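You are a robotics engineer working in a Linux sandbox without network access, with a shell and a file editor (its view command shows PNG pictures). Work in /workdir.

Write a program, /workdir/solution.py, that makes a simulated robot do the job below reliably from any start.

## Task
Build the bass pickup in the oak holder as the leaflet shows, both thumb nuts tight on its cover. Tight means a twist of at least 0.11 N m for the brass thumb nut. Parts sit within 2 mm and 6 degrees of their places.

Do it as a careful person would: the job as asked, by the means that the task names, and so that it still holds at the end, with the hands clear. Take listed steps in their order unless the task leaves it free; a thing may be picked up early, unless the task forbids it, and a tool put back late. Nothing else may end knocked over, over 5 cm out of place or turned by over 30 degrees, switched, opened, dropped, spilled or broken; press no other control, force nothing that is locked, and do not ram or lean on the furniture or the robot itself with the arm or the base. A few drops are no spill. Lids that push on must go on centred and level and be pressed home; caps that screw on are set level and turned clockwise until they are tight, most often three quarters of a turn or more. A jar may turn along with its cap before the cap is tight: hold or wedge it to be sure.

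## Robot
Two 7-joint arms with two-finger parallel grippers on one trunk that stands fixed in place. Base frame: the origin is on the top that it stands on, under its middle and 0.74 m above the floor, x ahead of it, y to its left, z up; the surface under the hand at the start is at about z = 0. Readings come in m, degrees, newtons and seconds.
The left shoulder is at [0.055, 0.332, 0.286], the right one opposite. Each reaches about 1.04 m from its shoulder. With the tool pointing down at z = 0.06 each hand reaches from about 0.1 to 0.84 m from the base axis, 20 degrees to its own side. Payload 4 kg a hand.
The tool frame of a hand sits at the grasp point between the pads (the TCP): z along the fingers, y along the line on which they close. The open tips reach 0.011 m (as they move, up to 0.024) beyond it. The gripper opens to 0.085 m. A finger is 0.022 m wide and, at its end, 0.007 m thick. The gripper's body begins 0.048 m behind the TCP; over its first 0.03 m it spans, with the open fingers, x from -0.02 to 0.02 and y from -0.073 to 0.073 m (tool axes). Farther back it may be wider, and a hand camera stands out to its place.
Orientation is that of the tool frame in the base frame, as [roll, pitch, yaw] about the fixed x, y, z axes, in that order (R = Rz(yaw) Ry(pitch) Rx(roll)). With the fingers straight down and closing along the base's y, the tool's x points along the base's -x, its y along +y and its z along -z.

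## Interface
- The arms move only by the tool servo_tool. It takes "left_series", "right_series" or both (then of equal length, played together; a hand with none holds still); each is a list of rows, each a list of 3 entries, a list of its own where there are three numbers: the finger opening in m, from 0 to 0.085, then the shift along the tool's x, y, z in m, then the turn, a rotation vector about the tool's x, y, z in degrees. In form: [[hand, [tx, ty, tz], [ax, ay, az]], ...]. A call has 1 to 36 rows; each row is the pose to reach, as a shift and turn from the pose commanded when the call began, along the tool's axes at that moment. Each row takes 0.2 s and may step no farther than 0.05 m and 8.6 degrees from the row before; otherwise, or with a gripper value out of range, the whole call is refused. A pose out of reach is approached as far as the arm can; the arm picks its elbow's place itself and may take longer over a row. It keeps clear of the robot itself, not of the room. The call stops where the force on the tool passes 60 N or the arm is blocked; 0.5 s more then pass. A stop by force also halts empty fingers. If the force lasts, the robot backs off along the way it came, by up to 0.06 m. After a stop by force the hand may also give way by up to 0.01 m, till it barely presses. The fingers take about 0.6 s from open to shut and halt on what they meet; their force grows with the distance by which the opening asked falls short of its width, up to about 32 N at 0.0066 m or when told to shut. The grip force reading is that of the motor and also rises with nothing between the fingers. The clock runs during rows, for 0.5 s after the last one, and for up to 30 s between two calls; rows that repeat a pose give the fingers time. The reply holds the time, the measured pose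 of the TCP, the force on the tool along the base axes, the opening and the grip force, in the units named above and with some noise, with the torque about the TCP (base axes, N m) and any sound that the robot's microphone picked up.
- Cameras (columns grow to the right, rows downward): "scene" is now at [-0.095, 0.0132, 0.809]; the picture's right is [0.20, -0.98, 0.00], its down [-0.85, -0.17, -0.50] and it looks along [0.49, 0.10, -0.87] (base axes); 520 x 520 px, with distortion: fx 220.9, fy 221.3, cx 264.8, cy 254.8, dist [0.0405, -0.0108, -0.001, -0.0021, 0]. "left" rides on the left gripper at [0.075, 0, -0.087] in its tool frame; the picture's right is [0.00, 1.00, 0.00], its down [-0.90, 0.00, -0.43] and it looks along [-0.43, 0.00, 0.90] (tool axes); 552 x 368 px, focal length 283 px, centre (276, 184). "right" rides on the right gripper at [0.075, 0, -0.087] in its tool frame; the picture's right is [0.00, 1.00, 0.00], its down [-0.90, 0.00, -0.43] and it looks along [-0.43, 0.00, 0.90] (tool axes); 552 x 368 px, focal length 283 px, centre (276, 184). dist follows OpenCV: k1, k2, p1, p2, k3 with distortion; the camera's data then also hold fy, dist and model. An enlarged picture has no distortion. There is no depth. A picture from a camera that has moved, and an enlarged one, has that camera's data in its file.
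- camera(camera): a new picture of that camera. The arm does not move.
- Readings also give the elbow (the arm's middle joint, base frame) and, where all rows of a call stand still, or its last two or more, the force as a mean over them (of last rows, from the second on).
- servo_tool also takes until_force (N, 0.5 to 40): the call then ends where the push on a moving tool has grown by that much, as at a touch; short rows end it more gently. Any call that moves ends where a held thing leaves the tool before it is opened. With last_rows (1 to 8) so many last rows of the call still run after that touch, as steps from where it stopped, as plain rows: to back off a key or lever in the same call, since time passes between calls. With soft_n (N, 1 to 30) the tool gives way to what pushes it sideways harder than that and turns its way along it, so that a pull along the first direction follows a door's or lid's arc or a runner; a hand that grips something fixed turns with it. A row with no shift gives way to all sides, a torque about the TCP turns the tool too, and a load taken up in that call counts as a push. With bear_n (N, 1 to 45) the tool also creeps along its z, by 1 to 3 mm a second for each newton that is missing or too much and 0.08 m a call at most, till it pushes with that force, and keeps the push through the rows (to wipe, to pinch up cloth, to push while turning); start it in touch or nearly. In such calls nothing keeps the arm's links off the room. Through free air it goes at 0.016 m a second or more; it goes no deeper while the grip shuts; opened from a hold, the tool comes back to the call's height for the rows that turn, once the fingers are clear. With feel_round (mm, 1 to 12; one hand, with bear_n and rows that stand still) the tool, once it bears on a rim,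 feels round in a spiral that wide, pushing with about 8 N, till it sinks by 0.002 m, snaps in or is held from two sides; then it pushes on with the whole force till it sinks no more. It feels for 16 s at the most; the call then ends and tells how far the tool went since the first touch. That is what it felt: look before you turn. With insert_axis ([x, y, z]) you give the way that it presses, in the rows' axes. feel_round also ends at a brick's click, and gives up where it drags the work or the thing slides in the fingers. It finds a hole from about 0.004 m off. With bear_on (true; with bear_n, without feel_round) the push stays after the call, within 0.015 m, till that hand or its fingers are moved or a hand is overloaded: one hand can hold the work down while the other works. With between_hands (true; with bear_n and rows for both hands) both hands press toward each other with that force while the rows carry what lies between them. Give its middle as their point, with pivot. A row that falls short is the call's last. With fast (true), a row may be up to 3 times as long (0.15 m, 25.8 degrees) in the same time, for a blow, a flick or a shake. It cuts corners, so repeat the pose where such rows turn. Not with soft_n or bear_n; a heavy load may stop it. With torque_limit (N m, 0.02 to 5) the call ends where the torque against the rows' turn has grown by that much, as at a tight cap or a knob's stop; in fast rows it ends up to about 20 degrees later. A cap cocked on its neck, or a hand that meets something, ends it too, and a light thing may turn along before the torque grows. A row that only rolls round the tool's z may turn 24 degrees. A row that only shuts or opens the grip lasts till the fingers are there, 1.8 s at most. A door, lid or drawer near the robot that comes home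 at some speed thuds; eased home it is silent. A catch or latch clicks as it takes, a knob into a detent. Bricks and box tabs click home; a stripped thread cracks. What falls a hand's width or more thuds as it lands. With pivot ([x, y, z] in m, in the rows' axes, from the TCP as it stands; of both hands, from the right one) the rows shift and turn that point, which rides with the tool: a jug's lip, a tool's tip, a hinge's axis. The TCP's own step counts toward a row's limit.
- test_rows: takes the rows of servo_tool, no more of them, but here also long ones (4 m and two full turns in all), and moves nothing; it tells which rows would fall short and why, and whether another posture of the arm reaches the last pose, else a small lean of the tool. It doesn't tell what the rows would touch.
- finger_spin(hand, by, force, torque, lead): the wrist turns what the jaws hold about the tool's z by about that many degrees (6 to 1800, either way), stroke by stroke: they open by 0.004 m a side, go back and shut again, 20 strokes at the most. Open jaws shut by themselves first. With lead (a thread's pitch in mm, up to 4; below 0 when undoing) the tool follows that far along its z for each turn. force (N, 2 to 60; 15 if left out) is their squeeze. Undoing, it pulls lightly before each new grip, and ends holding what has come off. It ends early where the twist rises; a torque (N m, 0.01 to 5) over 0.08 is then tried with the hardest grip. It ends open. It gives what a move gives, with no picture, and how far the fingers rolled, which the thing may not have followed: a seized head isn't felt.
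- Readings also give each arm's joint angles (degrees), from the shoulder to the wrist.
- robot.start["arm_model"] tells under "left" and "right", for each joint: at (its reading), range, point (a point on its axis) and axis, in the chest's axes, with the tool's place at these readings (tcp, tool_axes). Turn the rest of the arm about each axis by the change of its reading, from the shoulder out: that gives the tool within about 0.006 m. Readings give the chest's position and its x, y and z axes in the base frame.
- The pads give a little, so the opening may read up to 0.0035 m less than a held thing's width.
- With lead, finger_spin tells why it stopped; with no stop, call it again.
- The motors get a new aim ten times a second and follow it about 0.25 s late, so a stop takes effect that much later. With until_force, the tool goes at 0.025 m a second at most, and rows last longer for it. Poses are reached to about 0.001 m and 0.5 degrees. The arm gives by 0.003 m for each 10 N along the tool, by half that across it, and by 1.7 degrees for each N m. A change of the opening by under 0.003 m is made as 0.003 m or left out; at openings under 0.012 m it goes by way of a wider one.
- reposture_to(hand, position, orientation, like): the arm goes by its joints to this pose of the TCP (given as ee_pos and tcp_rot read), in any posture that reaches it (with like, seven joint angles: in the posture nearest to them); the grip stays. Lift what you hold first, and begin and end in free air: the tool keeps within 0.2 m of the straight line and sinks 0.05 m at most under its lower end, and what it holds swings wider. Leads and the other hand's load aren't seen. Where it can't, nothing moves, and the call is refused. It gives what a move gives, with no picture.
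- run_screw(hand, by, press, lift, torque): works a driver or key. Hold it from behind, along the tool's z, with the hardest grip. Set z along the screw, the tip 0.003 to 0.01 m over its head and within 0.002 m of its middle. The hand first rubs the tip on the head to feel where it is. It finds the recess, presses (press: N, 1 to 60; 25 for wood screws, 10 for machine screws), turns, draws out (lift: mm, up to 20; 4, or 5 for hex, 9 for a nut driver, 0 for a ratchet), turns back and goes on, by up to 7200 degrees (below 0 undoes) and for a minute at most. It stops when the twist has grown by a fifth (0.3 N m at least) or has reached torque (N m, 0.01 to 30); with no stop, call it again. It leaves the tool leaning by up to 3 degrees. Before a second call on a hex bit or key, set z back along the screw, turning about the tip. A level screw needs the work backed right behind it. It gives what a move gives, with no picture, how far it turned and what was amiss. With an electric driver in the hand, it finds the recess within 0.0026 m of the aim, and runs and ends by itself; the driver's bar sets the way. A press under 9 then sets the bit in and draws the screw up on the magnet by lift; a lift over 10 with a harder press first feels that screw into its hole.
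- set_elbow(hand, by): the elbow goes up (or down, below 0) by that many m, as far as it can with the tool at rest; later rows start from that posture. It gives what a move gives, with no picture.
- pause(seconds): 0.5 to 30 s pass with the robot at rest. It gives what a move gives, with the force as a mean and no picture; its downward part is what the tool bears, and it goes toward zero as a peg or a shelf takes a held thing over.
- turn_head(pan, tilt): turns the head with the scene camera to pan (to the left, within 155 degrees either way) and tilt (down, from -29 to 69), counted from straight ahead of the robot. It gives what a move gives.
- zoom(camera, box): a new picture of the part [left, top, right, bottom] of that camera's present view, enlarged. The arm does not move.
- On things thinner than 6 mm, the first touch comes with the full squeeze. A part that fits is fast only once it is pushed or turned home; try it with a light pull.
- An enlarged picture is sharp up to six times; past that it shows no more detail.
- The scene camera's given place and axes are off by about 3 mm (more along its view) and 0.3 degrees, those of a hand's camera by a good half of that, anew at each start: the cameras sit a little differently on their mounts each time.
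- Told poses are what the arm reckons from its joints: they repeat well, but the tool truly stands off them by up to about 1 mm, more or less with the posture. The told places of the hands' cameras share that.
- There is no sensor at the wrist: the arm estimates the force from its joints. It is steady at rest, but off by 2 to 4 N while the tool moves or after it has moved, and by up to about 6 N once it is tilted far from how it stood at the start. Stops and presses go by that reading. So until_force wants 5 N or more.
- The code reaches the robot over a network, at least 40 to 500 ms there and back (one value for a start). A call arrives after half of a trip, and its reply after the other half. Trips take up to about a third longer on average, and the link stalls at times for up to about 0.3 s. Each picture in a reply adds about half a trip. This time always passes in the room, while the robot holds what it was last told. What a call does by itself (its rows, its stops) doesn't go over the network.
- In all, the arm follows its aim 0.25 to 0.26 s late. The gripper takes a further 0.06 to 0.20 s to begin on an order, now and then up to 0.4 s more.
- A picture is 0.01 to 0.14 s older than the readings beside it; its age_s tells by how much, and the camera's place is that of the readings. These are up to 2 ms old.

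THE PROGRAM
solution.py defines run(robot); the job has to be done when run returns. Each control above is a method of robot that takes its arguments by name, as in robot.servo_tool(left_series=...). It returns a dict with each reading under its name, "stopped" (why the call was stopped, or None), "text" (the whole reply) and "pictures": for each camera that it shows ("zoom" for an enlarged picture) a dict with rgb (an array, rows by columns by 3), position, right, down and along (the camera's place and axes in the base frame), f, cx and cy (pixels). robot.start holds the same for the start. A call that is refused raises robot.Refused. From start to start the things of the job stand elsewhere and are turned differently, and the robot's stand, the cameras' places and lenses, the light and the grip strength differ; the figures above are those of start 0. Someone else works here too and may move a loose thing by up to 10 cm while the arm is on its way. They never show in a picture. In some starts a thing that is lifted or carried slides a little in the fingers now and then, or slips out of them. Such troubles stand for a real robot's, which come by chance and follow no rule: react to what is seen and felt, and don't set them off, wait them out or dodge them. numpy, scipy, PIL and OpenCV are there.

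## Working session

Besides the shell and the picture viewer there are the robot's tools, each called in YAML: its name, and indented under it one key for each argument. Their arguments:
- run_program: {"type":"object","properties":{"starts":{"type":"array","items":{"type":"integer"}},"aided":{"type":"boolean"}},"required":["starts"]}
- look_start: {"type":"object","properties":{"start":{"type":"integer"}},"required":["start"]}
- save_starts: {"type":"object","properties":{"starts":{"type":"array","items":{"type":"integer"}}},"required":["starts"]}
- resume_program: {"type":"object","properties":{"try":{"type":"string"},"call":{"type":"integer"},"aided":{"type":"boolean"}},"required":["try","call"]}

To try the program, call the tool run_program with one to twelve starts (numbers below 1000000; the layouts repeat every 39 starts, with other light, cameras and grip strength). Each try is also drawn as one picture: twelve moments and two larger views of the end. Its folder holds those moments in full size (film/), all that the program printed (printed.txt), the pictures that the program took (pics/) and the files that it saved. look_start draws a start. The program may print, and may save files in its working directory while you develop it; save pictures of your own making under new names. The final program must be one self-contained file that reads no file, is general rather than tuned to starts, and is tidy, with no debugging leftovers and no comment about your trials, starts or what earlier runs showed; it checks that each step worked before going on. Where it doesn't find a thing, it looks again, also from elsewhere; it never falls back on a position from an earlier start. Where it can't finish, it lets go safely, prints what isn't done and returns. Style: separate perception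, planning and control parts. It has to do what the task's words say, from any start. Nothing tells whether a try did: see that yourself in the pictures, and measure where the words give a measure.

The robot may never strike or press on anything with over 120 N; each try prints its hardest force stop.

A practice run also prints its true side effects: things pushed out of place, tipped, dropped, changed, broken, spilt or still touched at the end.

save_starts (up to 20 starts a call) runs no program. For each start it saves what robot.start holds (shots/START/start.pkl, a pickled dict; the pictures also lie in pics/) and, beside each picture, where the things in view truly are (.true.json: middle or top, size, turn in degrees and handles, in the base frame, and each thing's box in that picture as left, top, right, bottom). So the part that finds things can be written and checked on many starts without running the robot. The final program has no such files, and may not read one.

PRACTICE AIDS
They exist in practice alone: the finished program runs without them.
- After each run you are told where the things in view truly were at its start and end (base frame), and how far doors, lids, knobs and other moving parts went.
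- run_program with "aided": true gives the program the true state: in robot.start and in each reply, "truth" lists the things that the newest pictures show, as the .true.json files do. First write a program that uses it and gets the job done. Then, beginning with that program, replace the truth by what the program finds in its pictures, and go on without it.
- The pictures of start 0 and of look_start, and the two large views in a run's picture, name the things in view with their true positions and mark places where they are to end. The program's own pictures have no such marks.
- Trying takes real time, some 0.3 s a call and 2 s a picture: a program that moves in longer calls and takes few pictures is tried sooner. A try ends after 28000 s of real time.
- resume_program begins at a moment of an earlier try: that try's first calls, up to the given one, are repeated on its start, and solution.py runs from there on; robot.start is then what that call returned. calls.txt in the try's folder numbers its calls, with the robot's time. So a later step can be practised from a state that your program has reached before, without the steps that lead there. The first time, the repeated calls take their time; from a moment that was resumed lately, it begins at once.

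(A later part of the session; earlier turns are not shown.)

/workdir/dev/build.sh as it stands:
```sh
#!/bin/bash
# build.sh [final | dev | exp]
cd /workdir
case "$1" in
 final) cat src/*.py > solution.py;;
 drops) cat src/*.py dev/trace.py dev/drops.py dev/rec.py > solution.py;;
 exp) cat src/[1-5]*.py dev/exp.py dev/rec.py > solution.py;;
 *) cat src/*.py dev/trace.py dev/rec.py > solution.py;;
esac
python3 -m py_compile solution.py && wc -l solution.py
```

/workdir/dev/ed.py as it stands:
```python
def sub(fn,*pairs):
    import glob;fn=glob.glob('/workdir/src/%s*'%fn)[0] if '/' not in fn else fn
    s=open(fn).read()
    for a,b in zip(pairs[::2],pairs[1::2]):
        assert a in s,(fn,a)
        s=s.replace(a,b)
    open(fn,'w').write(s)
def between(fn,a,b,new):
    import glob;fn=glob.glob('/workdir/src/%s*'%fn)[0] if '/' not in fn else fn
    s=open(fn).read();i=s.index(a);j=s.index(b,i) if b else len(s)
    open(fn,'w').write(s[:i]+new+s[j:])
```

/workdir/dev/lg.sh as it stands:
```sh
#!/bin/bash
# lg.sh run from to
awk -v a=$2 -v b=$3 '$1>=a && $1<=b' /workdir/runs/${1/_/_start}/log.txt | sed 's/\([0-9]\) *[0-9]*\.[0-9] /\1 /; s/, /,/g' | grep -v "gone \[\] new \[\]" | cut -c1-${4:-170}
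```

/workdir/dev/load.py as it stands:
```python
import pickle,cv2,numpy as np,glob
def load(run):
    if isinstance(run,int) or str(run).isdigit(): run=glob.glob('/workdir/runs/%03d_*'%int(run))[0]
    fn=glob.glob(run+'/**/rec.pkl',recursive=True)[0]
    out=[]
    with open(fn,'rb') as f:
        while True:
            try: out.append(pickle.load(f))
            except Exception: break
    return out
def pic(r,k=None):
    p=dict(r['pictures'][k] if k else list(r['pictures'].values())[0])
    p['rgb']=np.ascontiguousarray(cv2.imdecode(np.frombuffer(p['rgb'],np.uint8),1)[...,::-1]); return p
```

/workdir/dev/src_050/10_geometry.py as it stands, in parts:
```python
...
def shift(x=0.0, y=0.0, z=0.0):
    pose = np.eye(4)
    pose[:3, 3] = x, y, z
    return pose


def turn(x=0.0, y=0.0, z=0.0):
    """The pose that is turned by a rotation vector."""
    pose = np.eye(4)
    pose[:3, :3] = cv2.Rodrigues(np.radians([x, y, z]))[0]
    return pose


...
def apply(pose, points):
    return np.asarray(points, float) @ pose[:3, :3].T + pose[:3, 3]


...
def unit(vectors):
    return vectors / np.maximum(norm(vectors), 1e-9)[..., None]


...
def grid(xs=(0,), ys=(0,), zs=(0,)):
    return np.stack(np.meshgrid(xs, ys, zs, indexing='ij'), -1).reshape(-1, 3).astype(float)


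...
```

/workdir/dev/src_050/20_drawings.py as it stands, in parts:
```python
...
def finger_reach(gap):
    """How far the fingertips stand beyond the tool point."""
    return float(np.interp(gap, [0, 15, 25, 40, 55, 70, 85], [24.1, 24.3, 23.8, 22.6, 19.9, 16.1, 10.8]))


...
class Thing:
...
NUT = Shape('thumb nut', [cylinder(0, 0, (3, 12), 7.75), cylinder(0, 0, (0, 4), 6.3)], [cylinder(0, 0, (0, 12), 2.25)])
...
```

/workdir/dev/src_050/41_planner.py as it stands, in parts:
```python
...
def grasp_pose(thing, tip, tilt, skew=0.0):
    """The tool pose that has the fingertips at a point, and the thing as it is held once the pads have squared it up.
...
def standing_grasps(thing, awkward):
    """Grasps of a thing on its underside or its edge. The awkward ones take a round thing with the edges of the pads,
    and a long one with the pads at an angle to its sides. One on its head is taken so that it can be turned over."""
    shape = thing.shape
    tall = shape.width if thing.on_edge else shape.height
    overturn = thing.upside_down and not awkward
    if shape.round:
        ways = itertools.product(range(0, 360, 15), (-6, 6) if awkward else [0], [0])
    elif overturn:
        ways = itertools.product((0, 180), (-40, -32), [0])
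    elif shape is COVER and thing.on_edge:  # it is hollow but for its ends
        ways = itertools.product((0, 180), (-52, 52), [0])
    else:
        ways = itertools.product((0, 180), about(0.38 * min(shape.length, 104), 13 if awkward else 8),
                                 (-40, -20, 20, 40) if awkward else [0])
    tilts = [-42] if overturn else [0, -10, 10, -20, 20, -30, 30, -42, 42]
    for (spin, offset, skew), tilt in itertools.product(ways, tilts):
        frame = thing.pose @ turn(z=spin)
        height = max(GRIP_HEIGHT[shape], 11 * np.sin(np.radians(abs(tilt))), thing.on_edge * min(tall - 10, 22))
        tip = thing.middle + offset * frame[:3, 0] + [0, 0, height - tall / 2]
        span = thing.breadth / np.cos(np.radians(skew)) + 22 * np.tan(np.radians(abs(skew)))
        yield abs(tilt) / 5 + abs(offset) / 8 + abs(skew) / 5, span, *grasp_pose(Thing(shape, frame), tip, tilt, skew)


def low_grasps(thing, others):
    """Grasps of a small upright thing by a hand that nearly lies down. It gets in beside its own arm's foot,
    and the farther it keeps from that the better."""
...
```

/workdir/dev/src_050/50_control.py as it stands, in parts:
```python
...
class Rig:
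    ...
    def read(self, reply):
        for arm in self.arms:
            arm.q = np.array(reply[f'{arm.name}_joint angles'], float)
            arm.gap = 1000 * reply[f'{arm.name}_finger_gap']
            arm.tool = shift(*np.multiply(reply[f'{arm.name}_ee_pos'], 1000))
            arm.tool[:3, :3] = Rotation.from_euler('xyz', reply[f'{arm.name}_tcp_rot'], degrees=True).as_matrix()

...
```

```bash
cd /workdir && cat src/20_drawings.py && cat src/50_control.py && cat dev/resume.py && cat dev/lie.py
```

```text
# ======================================================================================
# Drawings: the hand, the parts and the bench
# ======================================================================================

WIDE_OPEN = 85.0
CAMERA_MOUNT = shift(75, 0, -87) @ turn(y=-25.5) @ turn(z=90)


def finger_reach(gap):
    """How far the fingertips stand beyond the tool point."""
    return float(np.interp(gap, [0, 15, 25, 40, 55, 70, 85], [24.1, 24.3, 23.8, 22.6, 19.9, 16.1, 10.8]))


def finger_pads(gap, thickness=7.0):
    tip = finger_reach(gap) - 0.3
    return [block((-10.9, 10.9), (side * gap / 2, side * (gap / 2 + thickness)), (tip - 37.2, tip)) for side in (-1, 1)]


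def hand_balls(gap):
    """Balls (x, y, z, radius) that wrap the hand, in the tool frame."""
    tip, pad = finger_reach(gap), gap / 2
    finger = [(x, pad + y, tip, 0) for x in (-11, 11) for y in (0, 7)]
    finger += [(x, pad + 3.5, tip - 3.5, 3.5) for x in (-7, 0, 7)]
    finger += [(x, pad + 7, tip - back, 7) for x in (-5, 5) for back in (12, 22, 32)]
    finger += [(0, y, z, r) for y, z, r in np.linspace((pad + 14, tip - 44, 15), (max(50, pad + 14), -64, 20), 3)]
    body = [(0, y, -69, 21) for y in (-25, 0, 25)] + [(0, 0, z, 40) for z in (-105, -140, -180)]
    body += [(80, 0, -98, 27), (48, 0, -105, 20), (-35, 0, -99, 24)] + [(57, y, -151, 21) for y in (-29, 0, 29)]
    return np.vstack([finger, np.multiply(finger, [1, -1, 1, 1]), body])


class Shape:
    """A rigid body made of solids and holes; x runs along it and z up from its underside.
    Its crispness tells how well its edges stand out in a picture."""

    def __init__(self, name, solids, holes=(), crispness=1.0):
        self.name, self.solids, self.holes, self.crispness = name, list(solids), list(holes), crispness
        corners = np.vstack([solid.corners() for solid in self.solids])
        self.length, self.width, self.height = np.ptp(corners, axis=0)
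        self.round = abs(self.length - self.width) < 0.1
        rims = np.vstack([solid.rims() for solid in self.solids])
        self.rims = rims[self.creased(rims)]
        self.mouths = [hole.rims() for hole in self.holes]

    def creased(self, edges):
        """Which edges are neither buried nor flush with a face."""
        first = unit(np.cross(edges[:, 1], [0.02, 0.01, 1]))
        angles = np.radians(np.arange(22.5, 360, 45))[:, None, None]
        ring = edges[:, 0] + 0.4 * (np.cos(angles) * first + np.sin(angles) * np.cross(edges[:, 1], first))
        return (distances(ring, self.solids).min(-1) < 0).sum(0) % 4 > 0

    def edges(self, eye):
        """Points and directions (n, 2, 3) of the rims, outlines and holes; the last do not show from the side."""
        mouths = self.mouths if abs(unit(eye - [0, 0, self.height / 2])[2]) > 0.35 else []
        return np.vstack([self.rims] + mouths + [solid.uprights(eye) for solid in self.solids])


@dataclass(eq=False)
class Thing:
    shape: Shape
    pose: np.ndarray
    support: float = 1.0  # the share of its edges that was found in the picture

    @property
    def solids(self):
        return [solid.moved(self.pose) for solid in self.shape.solids]

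    @property
    def middle(self):
        return apply(self.pose, [0, 0, self.shape.height / 2])

    @property
    def bottom(self):
        return self.outline()[:, 2].min()

    @property
    def top(self):
        return self.outline()[:, 2].max()

    @property
    def lean(self):
        """The angle between its z axis and the vertical."""
        return np.degrees(np.arccos(min(1, abs(self.pose[2, 2]))))

    @property
    def askew(self):
        """Whether it rests neither on its underside nor on its side."""
        return 3 < self.lean < 87

    @property
    def upside_down(self):
        return self.pose[2, 2] < -0.4

    @property
    def on_studs(self):
        """Whether it is the base plate, face down and propped up by its own studs."""
        return self.shape is PLATE and self.upside_down

    @property
    def on_edge(self):
        """Whether it is a long thing that has rolled onto its side."""
        return abs(self.pose[2, 1]) > abs(self.pose[2, 2]) and not self.shape.round

    @property
    def breadth(self):
        """Its size from side to side, as it lies or as it is held."""
        return self.shape.height if self.on_edge else self.shape.width

    def moved(self, pose):
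        return Thing(self.shape, pose @ self.pose, self.support)

    def corners(self, margin=0.0):
        """The corners of the box round it, grown by a margin."""
        half = np.array([self.shape.length, self.shape.width, self.shape.height]) / 2
        return Solid(self.pose @ shift(z=half[2]), half + margin).corners()

    def outline(self):
        """Points along its rims."""
        return apply(self.pose, self.shape.rims[:, 0])

    def tipped(self, x=0.0, y=0.0, z=0.0):
        """Its pose after a turn about its middle."""
        return shift(*self.middle) @ turn(x, y, z) @ shift(*-self.middle) @ self.pose


def solids_of(things):
    return [solid for thing in things for solid in thing.solids]


def joined(things, frame):
    """One thing, with the given frame, made of several."""
    moves = [(thing.shape, inverse(frame) @ thing.pose) for thing in things]
    solids = [solid.moved(move) for shape, move in moves for solid in shape.solids]
    holes = [hole.moved(move) for shape, move in moves for hole in shape.holes]
    return Thing(Shape('assembly', solids, holes, 0.7), frame)


SIDES = (-1, 1)
ROW, PIN, STUD = 12.0, 46.0, 64.0  # places of the coils' rows, their pins and the studs, from the middle
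POLE_PLACES = (-36.0, -18.0, 0.0, 18.0, 36.0)

SCREWS = [cylinder(end * 100.5, 0, (3, 5.5), 5) for end in SIDES]
HOLDER = Shape('holder', [slab(178.4, 75, (0, 16)), slab(221, 23, (0, 3))] + SCREWS
               + [block((end * 74.7, end * 89.2), (-37.5, 37.5), (16, 20.8)) for end in SIDES]
               + [block((end * 52.6, end * 74.2), (side * 27, side * 37.5), (16, 20.8))
                  for end in SIDES for side in SIDES], crispness=0.6)
PLATE = Shape('base plate', [slab(147.6, 52, (0, 5)), slab(81, 7, (5, 7.2))]
              + [block((-40.5, 40.5), (side * 20.6, side * 22.7), (5, 7.2)) for side in SIDES]
              + [cylinder(end * PIN, side * ROW, (5, 23.5), 1.75) for end in SIDES for side in SIDES]
              + [cylinder(end * STUD, 0, (5, 37.5), 1.9) for end in SIDES])
MAGNET = Shape('magnet', [slab(86.8, 15, (0, 6.5))], crispness=0.8)
COIL = Shape('coil', [slab(102, 23, (0, 2.25), 6.5), slab(99.4, 20.6, (2.25, 11.75), 5.5),
                      slab(102, 23, (11.75, 14), 6.5)],
             [cylinder(x, 0, (0, 14), 4.85) for x in POLE_PLACES]
             + [cylinder(end * PIN, 0, (0, 14), 2.1) for end in SIDES], crispness=0.9)
POLE = Shape('pole', [cylinder(0, 0, (1, 18), 4.7), cylinder(0, 0, (0, 19), 3.9)], crispness=0.6)
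COVER = Shape('cover', [slab(107.7, 52.3, (0, 24), 3.2), slab(144.5, 17.8, (0, 24), 8.5)],
              [cylinder(x, side * ROW, (22, 24), 5.35) for x in POLE_PLACES for side in SIDES]
              + [cylinder(end * STUD, 0, (0, 24), 2.25) for end in SIDES] + [slab(104, 48.6, (0, 22), 1.5)])
NUT = Shape('thumb nut', [cylinder(0, 0, (3, 12), 7.75), cylinder(0, 0, (0, 4), 6.3)], [cylinder(0, 0, (0, 12), 2.25)])
KIT = {PLATE: 1, COVER: 1, COIL: 2, MAGNET: 2, NUT: 2, POLE: 10}

POLE_BLOCK = Shape('pole block', [slab(152, 68, (0, 11))],
                   [cylinder(30 * k, side * 17, (0, 11), 5) for k in range(-2, 3) for side in SIDES])
LEAFLET_LEAN = shift(z=5.6) @ turn(x=-59)
LEAFLET = Shape('leaflet', [block((-210, 210), (-300, 0), (-1, 0)).moved(LEAFLET_LEAN)])
LEAFLET_STAND = block((-213, 213), (-304, 3), (-150, 3)).moved(LEAFLET_LEAN)

# The work place round the holder, x away from the robot and y to its left.
FAR = 3000.0
POLE_BLOCK_PLACE = shift(-75, 215) @ turn(z=90)
LEAFLET_PLACE = shift(186, 0) @ turn(z=90)
WORK_AREA = block((-385, 350), (-385, 362), (-FAR, FAR))
WALLS = [block((-FAR, FAR), (362, FAR), (-FAR, FAR)), block((380, FAR), (-FAR, FAR), (-FAR, FAR))]
NEXT_PLACE = [block((-125, 400), (-FAR, -386), (0, 32)), block((-118, -12), (-FAR, -403), (0, 120)),
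              block((-200, 400), (-FAR, -530), (0, 215)), block((160, 400), (-FAR, -420), (0, 295))]

# What stands round the robot, in its base frame.
POST_FOOT = [cylinder(0, 0, (0, 85), 52), block((0, 75), (-28, 28), (85, 108))]
POST_STEM = slab(60, 56, (0, 420)).moved(shift(z=60) @ turn(y=-18))
HEAD_POST = POST_FOOT + [block((-220, 22), (-28, 28), (0, 700)), block((-220, 0), (-70, 70), (700, 900))]
ARM_FEET = [cylinder(55, side * 332, (0, 300), 52) for side in SIDES]
ROOM = [block((-FAR, FAR), (-FAR, FAR), (1200, FAR)), block((-FAR, -650), (-FAR, FAR), (-FAR, FAR))]


def layer(top):
    return slab(2 * FAR, 2 * FAR, (-FAR, top))


@dataclass(eq=False)
class Seat:
    """A place in the pickup, given in the frame of the part that forms it."""
    name: str
    shape: Shape
    host: 'Seat'
    place: np.ndarray
    entry: float  # the height above its place at which the part first needs to be in line
    drop: float  # the height from which it may be let go
    slack: float  # how far short of home it may seem to be when it comes to a stop
    pose: np.ndarray = None  # where the part was seen to sit, in the holder's frame


def leaflet_steps():
    """The seats in the order of the leaflet, after the holder's own. The holder's y points to the robot."""
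    holder = Seat('holder', HOLDER, None, np.eye(4), 0, 0, 0, np.eye(4))
    plate = Seat('base plate', PLATE, holder, shift(z=16), 4.8, 1.5, 2.6)
    rows = {'far': -ROW, 'near': ROW}
    magnets = [Seat(f'{row} magnet', MAGNET, plate, shift(0, y, 5), 20, 2.0, 1.6) for row, y in rows.items()]
    coils = {row: Seat(f'{row} coil', COIL, plate, shift(0, y, 11.5), 12.5, 8.0, 3.0) for row, y in rows.items()}
    poles = [Seat(f'{row} pole {k + 1}', POLE, coil, shift(x), 14, 9.0, 1.5)
             for row, coil in coils.items() for k, x in enumerate(POLE_PLACES)]
    cover = Seat('cover', COVER, plate, shift(z=5), 33, 2.0, 2.5)
    nuts = [Seat(f'{end} thumb nut', NUT, plate, shift(x, 0, 29), 9, 4.5, 5.0)
            for end, x in (('right', -STUD), ('left', STUD))]
    return [holder, plate, *magnets, *coils.values(), *poles, cover, *nuts]


# ======================================================================================
# Control: the calls to the robot
# ======================================================================================

TOUCH = 7.0  # newtons at which a guarded move ends


class Setback(Exception):
    """A step did not work out; the message tells which."""


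class Rig:
    def __init__(self, robot):
        self.robot, start = robot, robot.start
        chest = shift(*np.multiply(start['chest position'], 1000))
        chest[:3, :3] = np.transpose(start['chest axes'])
        self.arms = [Arm(name, start['arm_model'][name], chest) for name in ('right', 'left')]
        self.lenses = start['pictures']
        self.read(start)
        for arm in self.arms:
            arm.aim = arm.tool

    def read(self, reply):
        for arm in self.arms:
            arm.q = np.array(reply[f'{arm.name}_joint angles'], float)
            arm.gap = 1000 * reply[f'{arm.name}_finger_gap']
            arm.tool = shift(*np.multiply(reply[f'{arm.name}_ee_pos'], 1000))
            arm.tool[:3, :3] = Rotation.from_euler('xyz', reply[f'{arm.name}_tcp_rot'], degrees=True).as_matrix()

    def call(self, control, **arguments):
        try:
            return getattr(self.robot, control)(**arguments)
        except self.robot.Refused as refusal:
            raise Setback(f'{control} was refused: {refusal}') from None

    def act(self, arm, goal, control, **arguments):
        """Makes a call that moves an arm toward a goal, and keeps track of the pose that it is told to hold."""
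        reply = self.call(control, **arguments)
        self.read(reply)
        arrived = goal is not None and not reply['stopped'] and norm(arm.tool[:3, 3] - goal[:3, 3]) < 4
        arm.aim = goal if arrived else arm.tool
        return reply

    def hop(self, arm, q):
        """Goes to a posture by the joints; if that is refused, the servo takes the tool along the same path."""
        goal = arm.kinematics.forward(q)
        angles = Rotation.from_matrix(goal[:3, :3]).as_euler('xyz', degrees=True)
        try:
            stopped = self.act(arm, goal, 'reposture_to', hand=arm.name, position=(goal[:3, 3] / 1000).tolist(),
                               orientation=angles.tolist(), like=q.tolist())['stopped']
        except Setback:
            path = np.linspace(arm.q, q, int(abs(q - arm.q).max() / 15) + 2)[1:]
            stopped = any(self.move(arm, pose) for pose in arm.kinematics.forward(path))
        if stopped:
            raise Setback(f'the {arm.name} arm was stopped on its way')

    def move(self, arm, goal, stride=15.0, wait=0, **options):
        """Moves the tool along a straight line; tells whether it was stopped on the way."""
        way = inverse(arm.aim) @ goal
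        offset, twist = way[:3, 3], rotation_vector(way)
        count = int(min(36 - wait, max(norm(offset) / stride, norm(twist) / 6) + 1))
        rows = [[arm.asked_gap / 1000, (share * offset / 1000).tolist(), (share * twist).tolist()]
                for share in np.arange(1, count + 1) / count]
        options[f'{arm.name}_series'] = rows + rows[-1:] * wait
        return bool(self.act(arm, goal, 'servo_tool', **options)['stopped'])

    def lower(self, arm, goal, force=TOUCH, stride=4.0):
        """Moves until the goal or a touch; gives the height above the goal at which the tool ends."""
        self.move(arm, goal, stride, until_force=force)
        return arm.tool[2, 3] - goal[2, 3]

    @staticmethod
    def trimmed(arm, goal):
        """The goal, offset by the level distance by which the tool now lags behind its aim."""
        return shift(*(arm.aim - arm.tool)[:2, 3].clip(-1.5, 1.5)) @ goal

    def set_fingers(self, arm, gap):
        arm.asked_gap = float(min(gap, WIDE_OPEN))
        self.move(arm, arm.aim, wait=1)

    def spin(self, arm, angle, torque, pitch):
        """Grips a nut, turns it and lets it go; gives the reason if the turn ended early."""
        reply = self.act(arm, None, 'finger_spin', hand=arm.name, by=angle, force=15, torque=torque,
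                         lead=pitch if angle > 0 else -pitch)
        return reply['stopped'] or ''

    def zoom(self, camera, pose, points):
        """An enlarged picture that takes in the points."""
        lens = self.lenses[camera]
        size = np.array(lens['rgb'].shape[1::-1], float)
        local = apply(inverse(pose), points)
        uv = ([lens['cx'], lens['cy']] + lens['f'] * local[:, :2] / np.maximum(local[:, 2:], 1)).clip(0, size)
        half = size / 2 * np.clip((np.ptp(uv, axis=0) / size).max() + 0.02, 1 / 6, 1)
        centre = ((uv.min(0) + uv.max(0)) / 2).clip(half, size - half)
        return self.call('zoom', camera=camera, box=np.r_[centre - half, centre + half].tolist())['pictures']['zoom']

    def overlook(self, points):
        """A view of the points from the head."""
        picture = self.zoom('scene', camera_pose(self.lenses['scene']), points)
        return self.masked(View(picture, camera_pose(picture)))

    def look(self, arm, points):
        """A view of the points from a hand; the place of its camera also gives that of the tool."""
        picture = self.zoom(arm.name, arm.tool @ arm.camera, points)
        arm.tool = camera_pose(picture) @ inverse(CAMERA_MOUNT)
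        return self.masked(View(picture, arm.tool @ arm.camera))

    def finger_view(self, arm):
        """A view of the hand's own fingers, in the tool frame."""
        points = np.vstack([pad.corners() for pad in finger_pads(arm.gap + 16)])
        return View(self.zoom(arm.name, CAMERA_MOUNT, points), CAMERA_MOUNT)

    def masked(self, view):
        for arm in self.arms:
            hand = hand_balls(arm.gap)
            centres, radii = arm.balls(arm.q, hand)
            centres[-len(hand):] = apply(arm.tool, hand[:, :3])
            view.mask_balls(centres, np.where(radii > 35, 1.2 * radii, radii))
            if norm(arm.tool[:3, 3] - view.eye) < 150:
                view.usable &= view.beside([pad.moved(arm.tool) for pad in finger_pads(arm.gap)])
        return view


# resume.py run call [action]  -> builds solution.py that goes on from the state noted at/before that call
from lib import *
import subprocess
name,n=sys.argv[1],int(sys.argv[2]);R=Run(name);m,st=[(m,kw) for m,kw in R.states if m<=n][-1];print('state at',m,st['seat'])
b=dict(st['blob'],anchor=R.states[0][1]['blob']['frame'],lenses={k:{a:(np.zeros(pic({'pictures':{'zoom':p}})['rgb'].shape[:2]+(0,)) if a=='rgb' else v) for a,v in p.items()} for k,p in R.calls[0][2]['pictures'].items()},model=R.calls[0][2]['arm_model'],q0=R.calls[0][2])
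b.pop('q0')
subprocess.run('dev/build.sh dev',shell=True);s=open('solution.py').read()
code='''
import base64,pickle as _p,zlib
_B=_p.loads(zlib.decompress(base64.b64decode(%r)))
def _resumed(robot):
    robot.start=dict(robot.start,arm_model=_B['model'],pictures=_B['lenses'])
    job=Job(robot);SH={s.name:s for s in KIT};b=_B
    B=job.bench=job.planner.bench=Bench(Thing(HOLDER,b['anchor']));B.frame=b['frame']
    for seat,p in zip(B.seats,b['seats']): seat.pose=p
    B.pole_block.pose=b['block'];B.leaflet.pose=b['leaflet'];B.cells=b['cells'];B.doubt=b['doubt'].copy();B.loose=[Thing(SH[a],p,su) for a,p,su in b['loose']]
    job.tight={s for s in B.seats if s.name in b['tight']}
    for a in job.rig.arms:
        a.camera,a.asked_gap,aim,held=b['arms'][a.name];a.held=held and Thing(SH[held[0]],held[1])
        if a.name==b['arm']: job.arm=a
    arm=job.arm
    try:
        %s
        for seat in B.seats[1:]: 
            if job.done(seat): continue
            for _ in range(%d):
                try: job.attempt(seat)
                except Setback: pass
                if job.done(seat): break
            else: break
            if seat.name==%r: break
    finally: job.finish()
    print('undone',job.undone()[:3],_SB[:5])
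_run=_resumed
'''%(__import__('base64').b64encode(__import__('zlib').compress(pickle.dumps(b))),sys.argv[5] if len(sys.argv)>5 else 'pass',int(sys.argv[4]) if len(sys.argv)>4 else 12,sys.argv[3] if len(sys.argv)>3 else '')
open('solution.py','w').write(s+code)
exec(open('/workdir/dev/lib.py').read())
import multiprocessing as mp
R=Run(sys.argv[1]);B=R.bench(int(sys.argv[2]));A=arms(R.calls[0][2]);P=Planner([A['right'],A['left']]);P.bench=B
for a in A.values(): a.q=REST.copy();a.tool=a.kinematics.forward(REST)
arm=A['left'];seat=[s for s in B.seats if s.pose is None][0];rest=[t for t in B.loose if t.shape is not POLE]
def one(a):
    x,y,lie=a;t=Thing(POLE,shift(x,y)@turn(z=lie)@attitudes(POLE)[1] if lie>=0 else shift(x,y));B.loose=rest+[t];t0=time.process_time()
    m=P.fetching([t],seat,[arm,A['right']])[1]
    if not m: return '%s %.0fs -'%(a,time.process_time()-t0)
    s='%s %.0fs %s yaw %.0f tilt %.0f c%.0f '%(a,time.process_time()-t0,m.arm.name,heading(m.tool),np.degrees(np.arccos(-m.tool[2,2])),m.cost)
    if m.stroke is not None: return s+'drag'
    pad=apply(m.tool,grid((-11,11),[0],[finger_reach(10)]));low=pad[pad[:,2].argmin()]-t.middle
    return s+'skew %.0f gap %.0f low corner %s'%(np.degrees(np.arcsin(abs(m.held.pose[1,2]))),m.gap,low.round(1))
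for r in mp.Pool(2).map(one,eval(sys.argv[3]),1): print(r)
```

```bash
cd /workdir && dev/lg.sh 050_119 415 520 170 | head -120
```

```text
 416 spin  [334.6  12.9  72.7] [ 53.  35.   3. 106.  -3.  38. -49.]
 418 spin the twist at the wrist rose to the torque asked for [334.1  12.8  73. ] [ 31.  40. -30. 105.  27.  42.  40.]
 420 spin the twist at the wrist rose to the torque asked for [334.9  12.3  73.1] [ 31.  40. -30. 105.  28.  42.  41.]
 422 spin the twist at the wrist rose to the torque asked for [333.7  13.2  72.9] [ 35.  38. -24. 105.  22.  41.  23.]
 422 attempt == right thumb nut open
 425 register s0.54 d=[0.1,-0.3,1.1,0.0,-0.0,-0.3]
 425 inspect True [-0.0,0.5,-1.3,-0.2,-0.1,-0.0] s0.77
 425 remeasure right thumb nut off=[0.7,0.6,-0.0,-0.0,0.0,-0.0]
 425 attempt == right thumb nut done
 425 fetching [thumb nut@[199.9,146.8,6.0] h180 up-1.00 s0.59,Move(right [183.6,146.9,25.4] tilt-42 yaw180 gap32 c11.6)]
 428 fetching [thumb nut@[200.1,147.2,6.0] h-180 up-1.00 s0.72,Move(right [183.8,147.1,25.4] tilt-42 yaw-180 gap32 c10.7)]
 430 lower -0.2 err [-0.7 -0. ] z 25.2
 434 !! SETBACK left thumb nut the fingers did not get hold of the thumb nut
 436 look_at [[200.1,147.2,6.0],210] -> view
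 436 observe gone [] new ['thumb nut@[229.5,191.6,6.0] h-180 up-1.00 s0.50']
 436 attempt == left thumb nut open
 436 fetching [thumb nut@[229.5,191.6,6.0] h-180 up-1.00 s0.50,Move(right [229.6,175.3,25.4] tilt-42 yaw-90 gap32 c12.8)]
 439 fetching [thumb nut@[229.0,190.8,6.0] h180 up-1.00 s0.78,Move(right [229.0,174.6,25.4] tilt-42 yaw-90 gap32 c10.8)]
 441 lower -0.4 err [-0.5 -0.1] z 25.0
 445 !! SETBACK left thumb nut the fingers did not get hold of the thumb nut
 448 look_at [[229.0,190.8,6.0],210] -> view
 448 observe gone [] new ['thumb nut@[234.4,204.3,6.0] h-180 up-1.00 s0.57']
 448 attempt == left thumb nut open
 448 fetching [thumb nut@[234.4,204.3,6.0] h-180 up-1.00 s0.57,Move(right [234.4,188.0,25.4] tilt-42 yaw-90 gap32 c11.8)]
 451 fetching [thumb nut@[234.1,203.8,6.0] h-179 up-1.00 s0.72,Move(right [234.3,187.6,25.4] tilt-42 yaw-89 gap32 c10.7)]
 453 lower 0.1 err [ 0.  -0.3] z 25.5
 457 !! SETBACK left thumb nut the fingers did not get hold of the thumb nut
 459 look_at [[234.1,203.8,6.0],210] -> view
 459 attempt == left thumb nut open
 461 look_at [[354.8,97.2,8.0]] -> view
 463 look_at [[55.3,15.1,8.0]] -> view
 465 look_at [[152.9,375.8,8.0]] -> view
 467 look_at [[515.3,18.2,8.0]] -> view
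 469 look_at [[513.8,238.2,8.0]] -> view
 471 look_at [[73.7,255.3,8.0]] -> view
 473 look_at [[514.5,138.2,8.0]] -> view
 473 !! SETBACK left thumb nut no thumb nut is to be found
 474 register s0.49 d=[0.3,-0.9,0.6,-0.0,0.0,0.4]
 474 inspect False [0.2,-0.1,1.2,0.0,0.1,-0.0] s0.00
 476 register s0.38 d=[0.2,0.4,-0.7,-0.0,0.1,-0.1]
 476 inspect False [-0.1,-0.1,-1.2,0.1,0.0,0.0] s0.00
 478 look_at [[335.0,140.8,45.8],210] -> view
 478 observe gone [] new ['thumb nut@[234.8,211.1,6.0] h180 up-1.00 s0.52']
 478 attempt == left thumb nut open
 478 fetching [thumb nut@[234.8,211.1,6.0] h180 up-1.00 s0.52,Move(right [234.7,188.9,25.4] tilt42 yaw90 gap32 c14.5)]
 480 fetching [thumb nut@[234.5,210.7,6.0] h180 up-1.00 s0.62,Move(right [234.5,188.5,25.4] tilt42 yaw90 gap32 c13.0)]
 482 lower 0.2 err [ 0.2 -0.2] z 25.6
 486 !! SETBACK left thumb nut the fingers did not get hold of the thumb nut
 489 look_at [[234.5,210.7,6.0],210] -> view
 489 attempt == left thumb nut open
 491 look_at [[373.3,317.3,8.0]] -> view
 493 look_at [[254.9,76.5,8.0]] -> view
 495 look_at [[474.4,158.0,8.0]] -> view
 497 look_at [[133.2,335.7,8.0]] -> view
 499 look_at [[236.1,-103.6,8.0]] -> view
 501 look_at [[515.8,-61.7,8.0]] -> view
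 501 !! SETBACK left thumb nut no thumb nut is to be found
 502 register s0.49 d=[-0.1,0.3,0.6,0.0,-0.1,-0.1]
 502 inspect False [-0.0,-0.0,-4.0,-0.0,0.0,-0.0] s0.00
 504 register s0.37 d=[-0.0,-0.1,-0.3,-0.0,0.0,0.1]
 504 inspect False [-0.0,0.0,-1.4,0.0,-0.0,0.0] s0.00
 506 look_at [[335.2,141.3,45.6],210] -> view
 506 attempt == left thumb nut open
 508 look_at [[454.1,197.8,8.0]] -> view
 510 look_at [[74.6,115.3,8.0]] -> view
 513 look_at [[553.4,298.5,8.0]] -> view
 515 look_at [[515.0,58.2,8.0]] -> view
 517 look_at [[35.6,-25.0,8.0]] -> view
 519 look_at [[274.6,116.6,8.0]] -> view
```

```bash
cd /workdir && export OMP_NUM_THREADS=1 OPENBLAS_NUM_THREADS=1 && cat > /tmp/e.py <<'EOF'
exec(open('/workdir/dev/ed.py').read())
sub('41',"(-6, 6) if awkward else [0], [0])","(-6, 6) if awkward else [-4 * overturn], [0])")
sub('41',"""        span = thing.breadth / np.cos(np.radians(skew)) + 22 * np.tan(np.radians(abs(skew)))
        yield abs(tilt) / 5 + abs(offset) / 8 + abs(skew) / 5, span, *grasp_pose(Thing(shape, frame), tip, tilt, skew)
""","""        span = thing.breadth / np.cos(np.radians(skew)) + 22 * np.tan(np.radians(abs(skew)))
        bite = tall - height - offset * frame[2, 2] * np.tan(np.radians(tilt))  # how much of its axis the pads cover
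        if not shape.round or bite > 4.5 + 2 * thing.upside_down:
            cost = abs(tilt) / 5 + abs(offset) / 8 + abs(skew) / 5
            yield cost, span, *grasp_pose(Thing(shape, frame), tip, tilt, skew)
""")
EOF
python3 /tmp/e.py && dev/build.sh dev && cat > /tmp/t.py <<'EOF'
exec(open('/workdir/dev/lib.py').read())
for name,pose in (('up',shift(200,100)),('down',shift(200,100,12)@turn(y=180))):
  for awk in (False,True):
    t=Thing(NUT,pose);g=list(standing_grasps(t,awk));seen=set()
    for c,s,tool,held in g:
        pad=apply(tool,grid((-11,11),[0],[finger_reach(15.5)]));d=pad[1]-pad[0];u=unit(d*[1,1,0])
        k=((t.middle-pad[0])@u)/(d@u);seen.add((round(np.degrees(np.arccos(-tool[2,2]))),round((pad[0]+k*d)[2],1),round(k,2)))
    print(name,awk,len(g),sorted(seen))
EOF
python3 /tmp/t.py; python3 dev/resume.py 050_119 425 "left thumb nut" 14
```

```text
2432 solution.py
up False 216 [(0, np.float64(4.0), np.float64(0.5)), (10, np.float64(4.0), np.float64(0.5)), (20, np.float64(4.0), np.float64(0.5)), (30, np.float64(5.5), np.float64(0.5)), (42, np.float64(7.4), np.float64(0.5))]
up True 336 [(0, np.float64(4.0), np.float64(0.23)), (0, np.float64(4.0), np.float64(0.77)), (10, np.float64(2.9), np.float64(0.22)), (10, np.float64(2.9), np.float64(0.78)), (10, np.float64(5.1), np.float64(0.22)), (10, np.float64(5.1), np.float64(0.78)), (20, np.float64(1.8), np.float64(0.21)), (20, np.float64(1.8), np.float64(0.79)), (20, np.float64(6.2), np.float64(0.21)), (20, np.float64(6.2), np.float64(0.79)), (30, np.float64(9.0), np.float64(0.19)), (30, np.float64(9.0), np.float64(0.81)), (42, np.float64(12.8), np.float64(0.13)), (42, np.float64(12.8), np.float64(0.87))]
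down False 24 [(42, np.float64(11.0), np.float64(0.26))]
down True 288 [(0, np.float64(4.0), np.float64(0.23)), (0, np.float64(4.0), np.float64(0.77)), (10, np.float64(2.9), np.float64(0.22)), (10, np.float64(2.9), np.float64(0.78)), (10, np.float64(5.1), np.float64(0.22)), (10, np.float64(5.1), np.float64(0.78)), (20, np.float64(6.2), np.float64(0.21)), (20, np.float64(6.2), np.float64(0.79)), (30, np.float64(9.0), np.float64(0.19)), (30, np.float64(9.0), np.float64(0.81)), (42, np.float64(12.8), np.float64(0.13)), (42, np.float64(12.8), np.float64(0.87))]
2432 solution.py
state at 425 left thumb nut
```

```bash
cd /workdir && export OMP_NUM_THREADS=1 OPENBLAS_NUM_THREADS=1 && cat > /tmp/e.py <<'EOF'
exec(open('/workdir/dev/ed.py').read())
sub('41',"[-4 * overturn]","[4 * overturn]")
sub('41',"tall - height - offset * frame[2, 2]","tall - height + offset * frame[2, 2]")
EOF
python3 /tmp/e.py && dev/build.sh dev && python3 /tmp/t.py | sed 's/np.float64//g'; grep -n "^DOWN" src/*.py; python3 dev/resume.py 050_119 425 "left thumb nut" 14
```

```text
2432 solution.py
up False 216 [(0, (4.0), (0.5)), (10, (4.0), (0.5)), (20, (4.0), (0.5)), (30, (5.5), (0.5)), (42, (7.4), (0.5))]
up True 336 [(0, (4.0), (0.23)), (0, (4.0), (0.77)), (10, (2.9), (0.22)), (10, (2.9), (0.78)), (10, (5.1), (0.22)), (10, (5.1), (0.78)), (20, (1.8), (0.21)), (20, (1.8), (0.79)), (20, (6.2), (0.21)), (20, (6.2), (0.79)), (30, (2.0), (0.19)), (30, (2.0), (0.81)), (42, (2.0), (0.13)), (42, (2.0), (0.87))]
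down False 24 [(42, (3.8), (0.74))]
down True 288 [(0, (4.0), (0.23)), (0, (4.0), (0.77)), (10, (2.9), (0.22)), (10, (2.9), (0.78)), (10, (5.1), (0.22)), (10, (5.1), (0.78)), (20, (1.8), (0.21)), (20, (1.8), (0.79)), (30, (2.0), (0.19)), (30, (2.0), (0.81)), (42, (2.0), (0.13)), (42, (2.0), (0.87))]
src/40_kinematics.py:93:DOWN = turn(x=180)
2432 solution.py
state at 425 left thumb nut
```

resume_program:
  try: "050_start119"
  call: 425

```text
start 119: the program ran to its end; ended at 1589 s after 113 calls; force stops 0; side effects: none; picture: runs/051_start119/film.png
truly, at the start (base frame, m): pickup base plate middle [0.436, -0.105, 0.019], turned 111.0 degrees; bar magnet middle [0.448, 0.124, 0.003], turned 164.0 degrees; wound coil middle [0.426, 0.051, 0.007], turned 156.0 degrees; bar magnet middle [0.48, -0.255, 0.003], turned 18.0 degrees; wound coil middle [0.48, 0.373, 0.007], turned -138.0 degrees; steel pole middle [0.423, 0.253, 0.01], turned -176.0 degrees; steel pole middle [0.336, 0.315, 0.01], turned 94.0 degrees; steel pole middle [0.19, 0.232, 0.01], turned -170.0 degrees; steel pole middle [0.381, 0.188, 0.01], turned 85.0 degrees; steel pole middle [0.246, 0.101, 0.01], turned -161.0 degrees; steel pole middle [0.451, 0.142, 0.005], turned 162.0 degrees; steel pole middle [0.249, 0.07, 0.01], turned -102.0 degrees; steel pole middle [0.368, 0.327, 0.01], turned 39.0 degrees; steel pole middle [0.337, 0.219, 0.01], turned -156.0 degrees; pickup cover middle [0.245, -0.157, 0.012], turned -102.0 degrees; brass thumb nut middle [0.21, 0.128, 0.006], turned 141.0 degrees
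truly, at the end (base frame, m): pickup base plate middle [0.334, 0.078, 0.035], turned 90.0 degrees; bar magnet middle [0.323, 0.078, 0.024], turned 90.0 degrees; wound coil middle [0.347, 0.078, 0.035], turned 90.0 degrees; wound coil middle [0.323, 0.078, 0.035], turned 90.0 degrees; steel pole middle [0.323, 0.042, 0.037], turned 169.0 degrees; steel pole middle [0.323, 0.06, 0.037], turned 34.0 degrees; steel pole middle [0.323, 0.078, 0.037], turned -104.0 degrees; steel pole middle [0.347, 0.078, 0.037], turned 79.0 degrees; steel pole middle [0.347, 0.06, 0.037], turned -146.0 degrees; steel pole middle [0.323, 0.096, 0.037], turned 34.0 degrees; steel pole middle [0.347, 0.042, 0.037], turned -145.0 degrees; steel pole middle [0.323, 0.114, 0.037], turned -155.0 degrees; steel pole middle [0.347, 0.096, 0.037], turned -166.0 degrees; steel pole middle [0.347, 0.113, 0.037], turned 57.0 degrees; pickup cover middle [0.335, 0.077, 0.033], turned -90.0 degrees; brass thumb nut middle [0.334, 0.142, 0.051], turned -165.0 degrees
undone [] ['9 the fingers did not get hold of the thumb nut']
real time 243 cpu 9
```

```bash
cd /workdir && cut -c1-190 runs/051_start119/log.txt | head -50
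```

```text
   0   0.6 fetching [thumb nut@[199.9, 146.8, 6.0] h180 up-1.00 s0.59, Move(right [187.6, 146.9, 25.4] tilt-42 yaw180 gap32 c12.1)]
   3   1.0 observe gone [] new []
   3   1.1 fetching [thumb nut@[199.8, 147.3, 6.0] h-180 up-1.00 s0.76, Move(right [187.5, 147.2, 25.4] tilt-42 yaw-180 gap32 c11.2)]
   5   1.1 lower 0.3 err [-0.1  0.4] z 25.7
   9   1.1 !! SETBACK left thumb nut the fingers did not get hold of the thumb nut
  11   1.2 look_at [[199.8, 147.3, 6.0], 210] -> view
  11   1.5 observe gone [] new ['thumb nut@[229.8, 191.4, 6.0] h179 up-1.00 s0.57']
  11   1.5 attempt == left thumb nut open
  11   1.8 fetching [thumb nut@[229.8, 191.4, 6.0] h179 up-1.00 s0.57, Move(right [229.6, 179.2, 25.4] tilt-42 yaw-91 gap32 c13.3)]
  14   2.3 observe gone [] new []
  14   2.4 fetching [thumb nut@[228.9, 190.8, 6.0] h-180 up-1.00 s0.75, Move(right [228.9, 178.6, 25.4] tilt-42 yaw-90 gap32 c11.2)]
  16   2.4 lower -0.3 err [ 0.1 -0.1] z 25.1
  18   2.4 attempt == left thumb nut open
  18   2.4 bring [left thumb nut] -> None
  18   3.4 setting_down Move(right [153.9, 135.7, 24.7] tilt48 yaw180 gap28 c5.8)
  21   3.4 lower 1.5 err [-0.  -0.2] z 24.2
  22   3.4 attempt == left thumb nut open
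  24   3.4 fetching [thumb nut@[134.7, 135.5, 7.7] h-146 up0.00 s1.00, Move(right [117.4, 135.4, 26.5] tilt-38 yaw-180 gap32 c4.8)]
  27   3.7 observe gone [] new []
  27   4.5 fetching [thumb nut@[135.0, 133.2, 7.7] h13 up-0.00 s0.66, Move(right [135.0, 133.2, 24.9] tilt0 yaw-170 gap32 c-2.4)]
  29   4.8 observe gone [] new []
  29   5.4 fetching [thumb nut@[135.4, 132.9, 7.7] h11 up-0.00 s0.55, Move(right [135.4, 132.9, 24.9] tilt0 yaw-169 gap32 c-3.0)]
  31   5.5 lower -0.2 err [-0.5 -0.1] z 24.7
  33   5.5 attempt == left thumb nut open
  33   5.5 bring [left thumb nut] -> None
  33   5.8 setting_down Move(right [134.5, 135.7, 24.9] tilt0 yaw180 gap28 c0.2)
  35   5.8 lower 1.6 err [ 0.3 -0.2] z 24.5
  36   5.8 attempt == left thumb nut open
  38   5.8 fetching [thumb nut@[134.8, 135.5, 7.7] h-90 up-0.00 s1.00, Move(right [117.5, 135.4, 26.5] tilt-38 yaw-180 gap32 c4.1)]
  40   6.2 observe gone [] new []
  40   6.2 fetching [thumb nut@[134.4, 135.5, 7.7] h1 up-0.00 s0.65, Move(right [117.1, 135.6, 26.5] tilt-38 yaw180 gap32 c3.3)]
  42   6.2 lower 0.3 err [-0.3  0.3] z 26.8
  44   6.2 attempt == left thumb nut open
  44   6.2 bring [left thumb nut] -> None
  44   6.4 setting_down Move(right [153.4, 135.7, 23.9] tilt52 yaw180 gap28 c4.3)
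  48   6.4 lower 1.7 err [-0.4  0. ] z 23.6
  49   6.4 attempt == left thumb nut open
  51   6.6 fetching [thumb nut@[134.1, 135.7, 6.0] h180 up1.00 s1.00, Move(right [134.1, 135.7, 28.3] tilt0 yaw-165 gap32 c1.5)]
  54   6.8 observe gone [] new []
  54   7.0 fetching [thumb nut@[134.5, 135.9, 6.0] h-0 up1.00 s0.79, Move(right [134.5, 135.9, 28.3] tilt0 yaw-165 gap32 c0.7)]
  56   7.0 lower 0.0 err [-0.2 -0.5] z 28.3
  58   7.0 attempt == left thumb nut open
  60   7.1 held [0.2, -0.0, 0.0, -0.0, -1.1, -0.0] s0.88
  60   7.4 register s0.39 d=[0.5, 0.5, -0.2, -0.0, 0.1, -1.1]
  60   7.4 remeasure base plate off=[0.6, 0.1, 0.0, 0.0, 0.0, 0.1]
  60   7.4 bring [left thumb nut] -> Move(right [335.8, 141.8, 73.8] tilt-1 yaw89 gap20 c0.3)
  62   7.4 lower -0.4 err [-0.6  0.1] z 86.4
  63   7.4 held [-0.0, 0.0, -0.0, 0.0, 0.0, 0.0] s0.90
  63   7.7 register s0.52 d=[0.4, -0.6, 0.5, -0.0, -0.0, 1.5]
  63   7.7 remeasure base plate off=[0.1, -0.4, 0.0, -0.0, -0.0, -0.3]
```

```bash
cd /workdir && dev/lg.sh 050_123 412 445 170 | head -30; grep SETBACK runs/050_start*/log.txt | grep -v start119 | cut -c1-150
```

```text
 412 spin the twist at the wrist rose to the torque asked for [334.1 113.5  74.6] [ 41.  47. -29.  88.  27.  53.  46.]
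 412 attempt == right thumb nut open
 415 register s0.43 d=[-1.3,1.0,-1.3,-0.0,-0.1,0.1]
 415 inspect True [0.1,-0.1,-0.9,0.0,-0.1,0.0] s0.75
 415 remeasure right thumb nut off=[0.5,0.2,-0.0,-0.0,0.0,0.0]
 415 attempt == right thumb nut done
 415 fetching [thumb nut@[416.2,321.1,6.0] h-0 up1.00 s0.81,Move(left [416.2,321.1,28.3] tilt0 yaw-15 gap32 c3.1)]
 420 fetching [thumb nut@[416.5,321.2,6.0] h-0 up1.00 s0.77,Move(left [416.5,321.2,28.3] tilt0 yaw-15 gap32 c2.2)]
 422 lower 0.0 err [ 0.2 -0.1] z 28.3
 426 !! SETBACK left thumb nut the fingers did not get hold of the thumb nut
 428 look_at [[416.5,321.2,6.0],210] -> view
 428 observe gone [] new ['thumb nut@[394.0,410.1,6.0] h-0 up1.00 s0.70']
 428 attempt == left thumb nut open
 428 fetching [thumb nut@[394.0,410.1,6.0] h-0 up1.00 s0.70,Move(left [394.0,410.1,28.3] tilt0 yaw15 gap32 c2.7)]
 430 fetching [thumb nut@[393.9,410.0,6.0] h-0 up1.00 s0.79,Move(left [393.9,410.0,28.3] tilt0 yaw15 gap32 c2.6)]
 432 lower 0.2 err [-0.7 -0.2] z 28.5
 434 attempt == left thumb nut open
 436 held [0.6,-0.0,-0.1,0.0,-1.2,0.0] s0.67
 436 register s0.53 d=[0.1,0.4,1.5,0.1,-0.0,-0.2]
 436 remeasure base plate off=[0.2,-0.3,0.0,0.0,-0.0,-0.1]
 436 bring [left thumb nut] -> Move(left [333.9,240.7,74.8] tilt-1 yaw-90 gap20 c1.9)
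 438 lower 0.0 err [-0.4 -0.5] z 87.8
 439 held [0.1,0.0,0.1,0.0,-0.2,0.0] s0.70
 439 register s0.56 d=[0.1,-0.1,-0.3,-0.0,0.0,0.1]
 439 remeasure base plate off=[0.1,-0.2,0.0,0.0,-0.0,-0.1]
 441 lower 3.8 err [-0.1  0.2] z 77.2
 441 insert left thumb nut True
 444 screwing Move(left [333.7,240.7,74.4] tilt-0 yaw-10 gap26 c15.6)[ 18.  19.   0. 132.   0.  28.  -8.]
runs/050_start109/log.txt:  35  52.3 !! SETBACK base plate the left arm was stopped on its way
runs/050_start109/log.txt:  35  52.3 !! SETBACK base plate the base plate has slipped out of the fingers
runs/050_start109/log.txt:  51  77.4 !! SETBACK base plate the left arm was stopped on its way
runs/050_start109/log.txt:  51  77.4 !! SETBACK base plate the base plate has slipped out of the fingers
runs/050_start109/log.txt:  79  84.7 !! SETBACK near magnet the left arm was stopped on its way
runs/050_start109/log.txt:  79  84.7 !! SETBACK near magnet the magnet has slipped out of the fingers
runs/050_start109/log.txt: 210 121.2 !! SETBACK far pole 5 the pole has gone from its place
runs/050_start117/log.txt:  70  77.6 !! SETBACK near magnet the fingers did not get hold of the magnet
runs/050_start117/log.txt: 248 123.5 !! SETBACK near pole 2 the right arm was stopped on its way
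runs/050_start117/log.txt: 248 123.5 !! SETBACK near pole 2 the pole has slipped out of the fingers
runs/050_start117/log.txt: 253 128.8 !! SETBACK near pole 2 the pole has gone from its place
runs/050_start118/log.txt:  58  53.7 !! SETBACK far magnet the fingers did not get hold of the magnet
runs/050_start122/log.txt: 108  59.2 !! SETBACK near coil the coil has slipped out of the fingers
runs/050_start122/log.txt: 282  95.3 !! SETBACK near pole 4 the pole has gone from its place
runs/050_start123/log.txt:  59  60.5 !! SETBACK far magnet the right arm was stopped on its way
runs/050_start123/log.txt:  59  60.5 !! SETBACK far magnet the magnet has slipped out of the fingers
runs/050_start123/log.txt: 316 117.8 !! SETBACK near pole 5 the pole has gone from its place
runs/050_start123/log.txt: 426 130.0 !! SETBACK left thumb nut the fingers did not get hold of the thumb nut
runs/050_start126/log.txt:  68  52.7 !! SETBACK near magnet the magnet has gone from its place
runs/050_start126/log.txt:  80  60.6 !! SETBACK near magnet the magnet has slipped out of the fingers
runs/050_start126/log.txt: 112  72.9 !! SETBACK far coil the coil has slipped out of the fingers
runs/050_start126/log.txt: 234 102.6 !! SETBACK far pole 5 the left arm was stopped on its way
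runs/050_start126/log.txt: 234 102.6 !! SETBACK far pole 5 the pole has slipped out of the fingers
runs/050_start126/log.txt: 301 115.5 !! SETBACK near pole 3 the right arm was stopped on its way
runs/050_start126/log.txt: 302 115.5 !! SETBACK near pole 3 the pole has slipped out of the fingers
```

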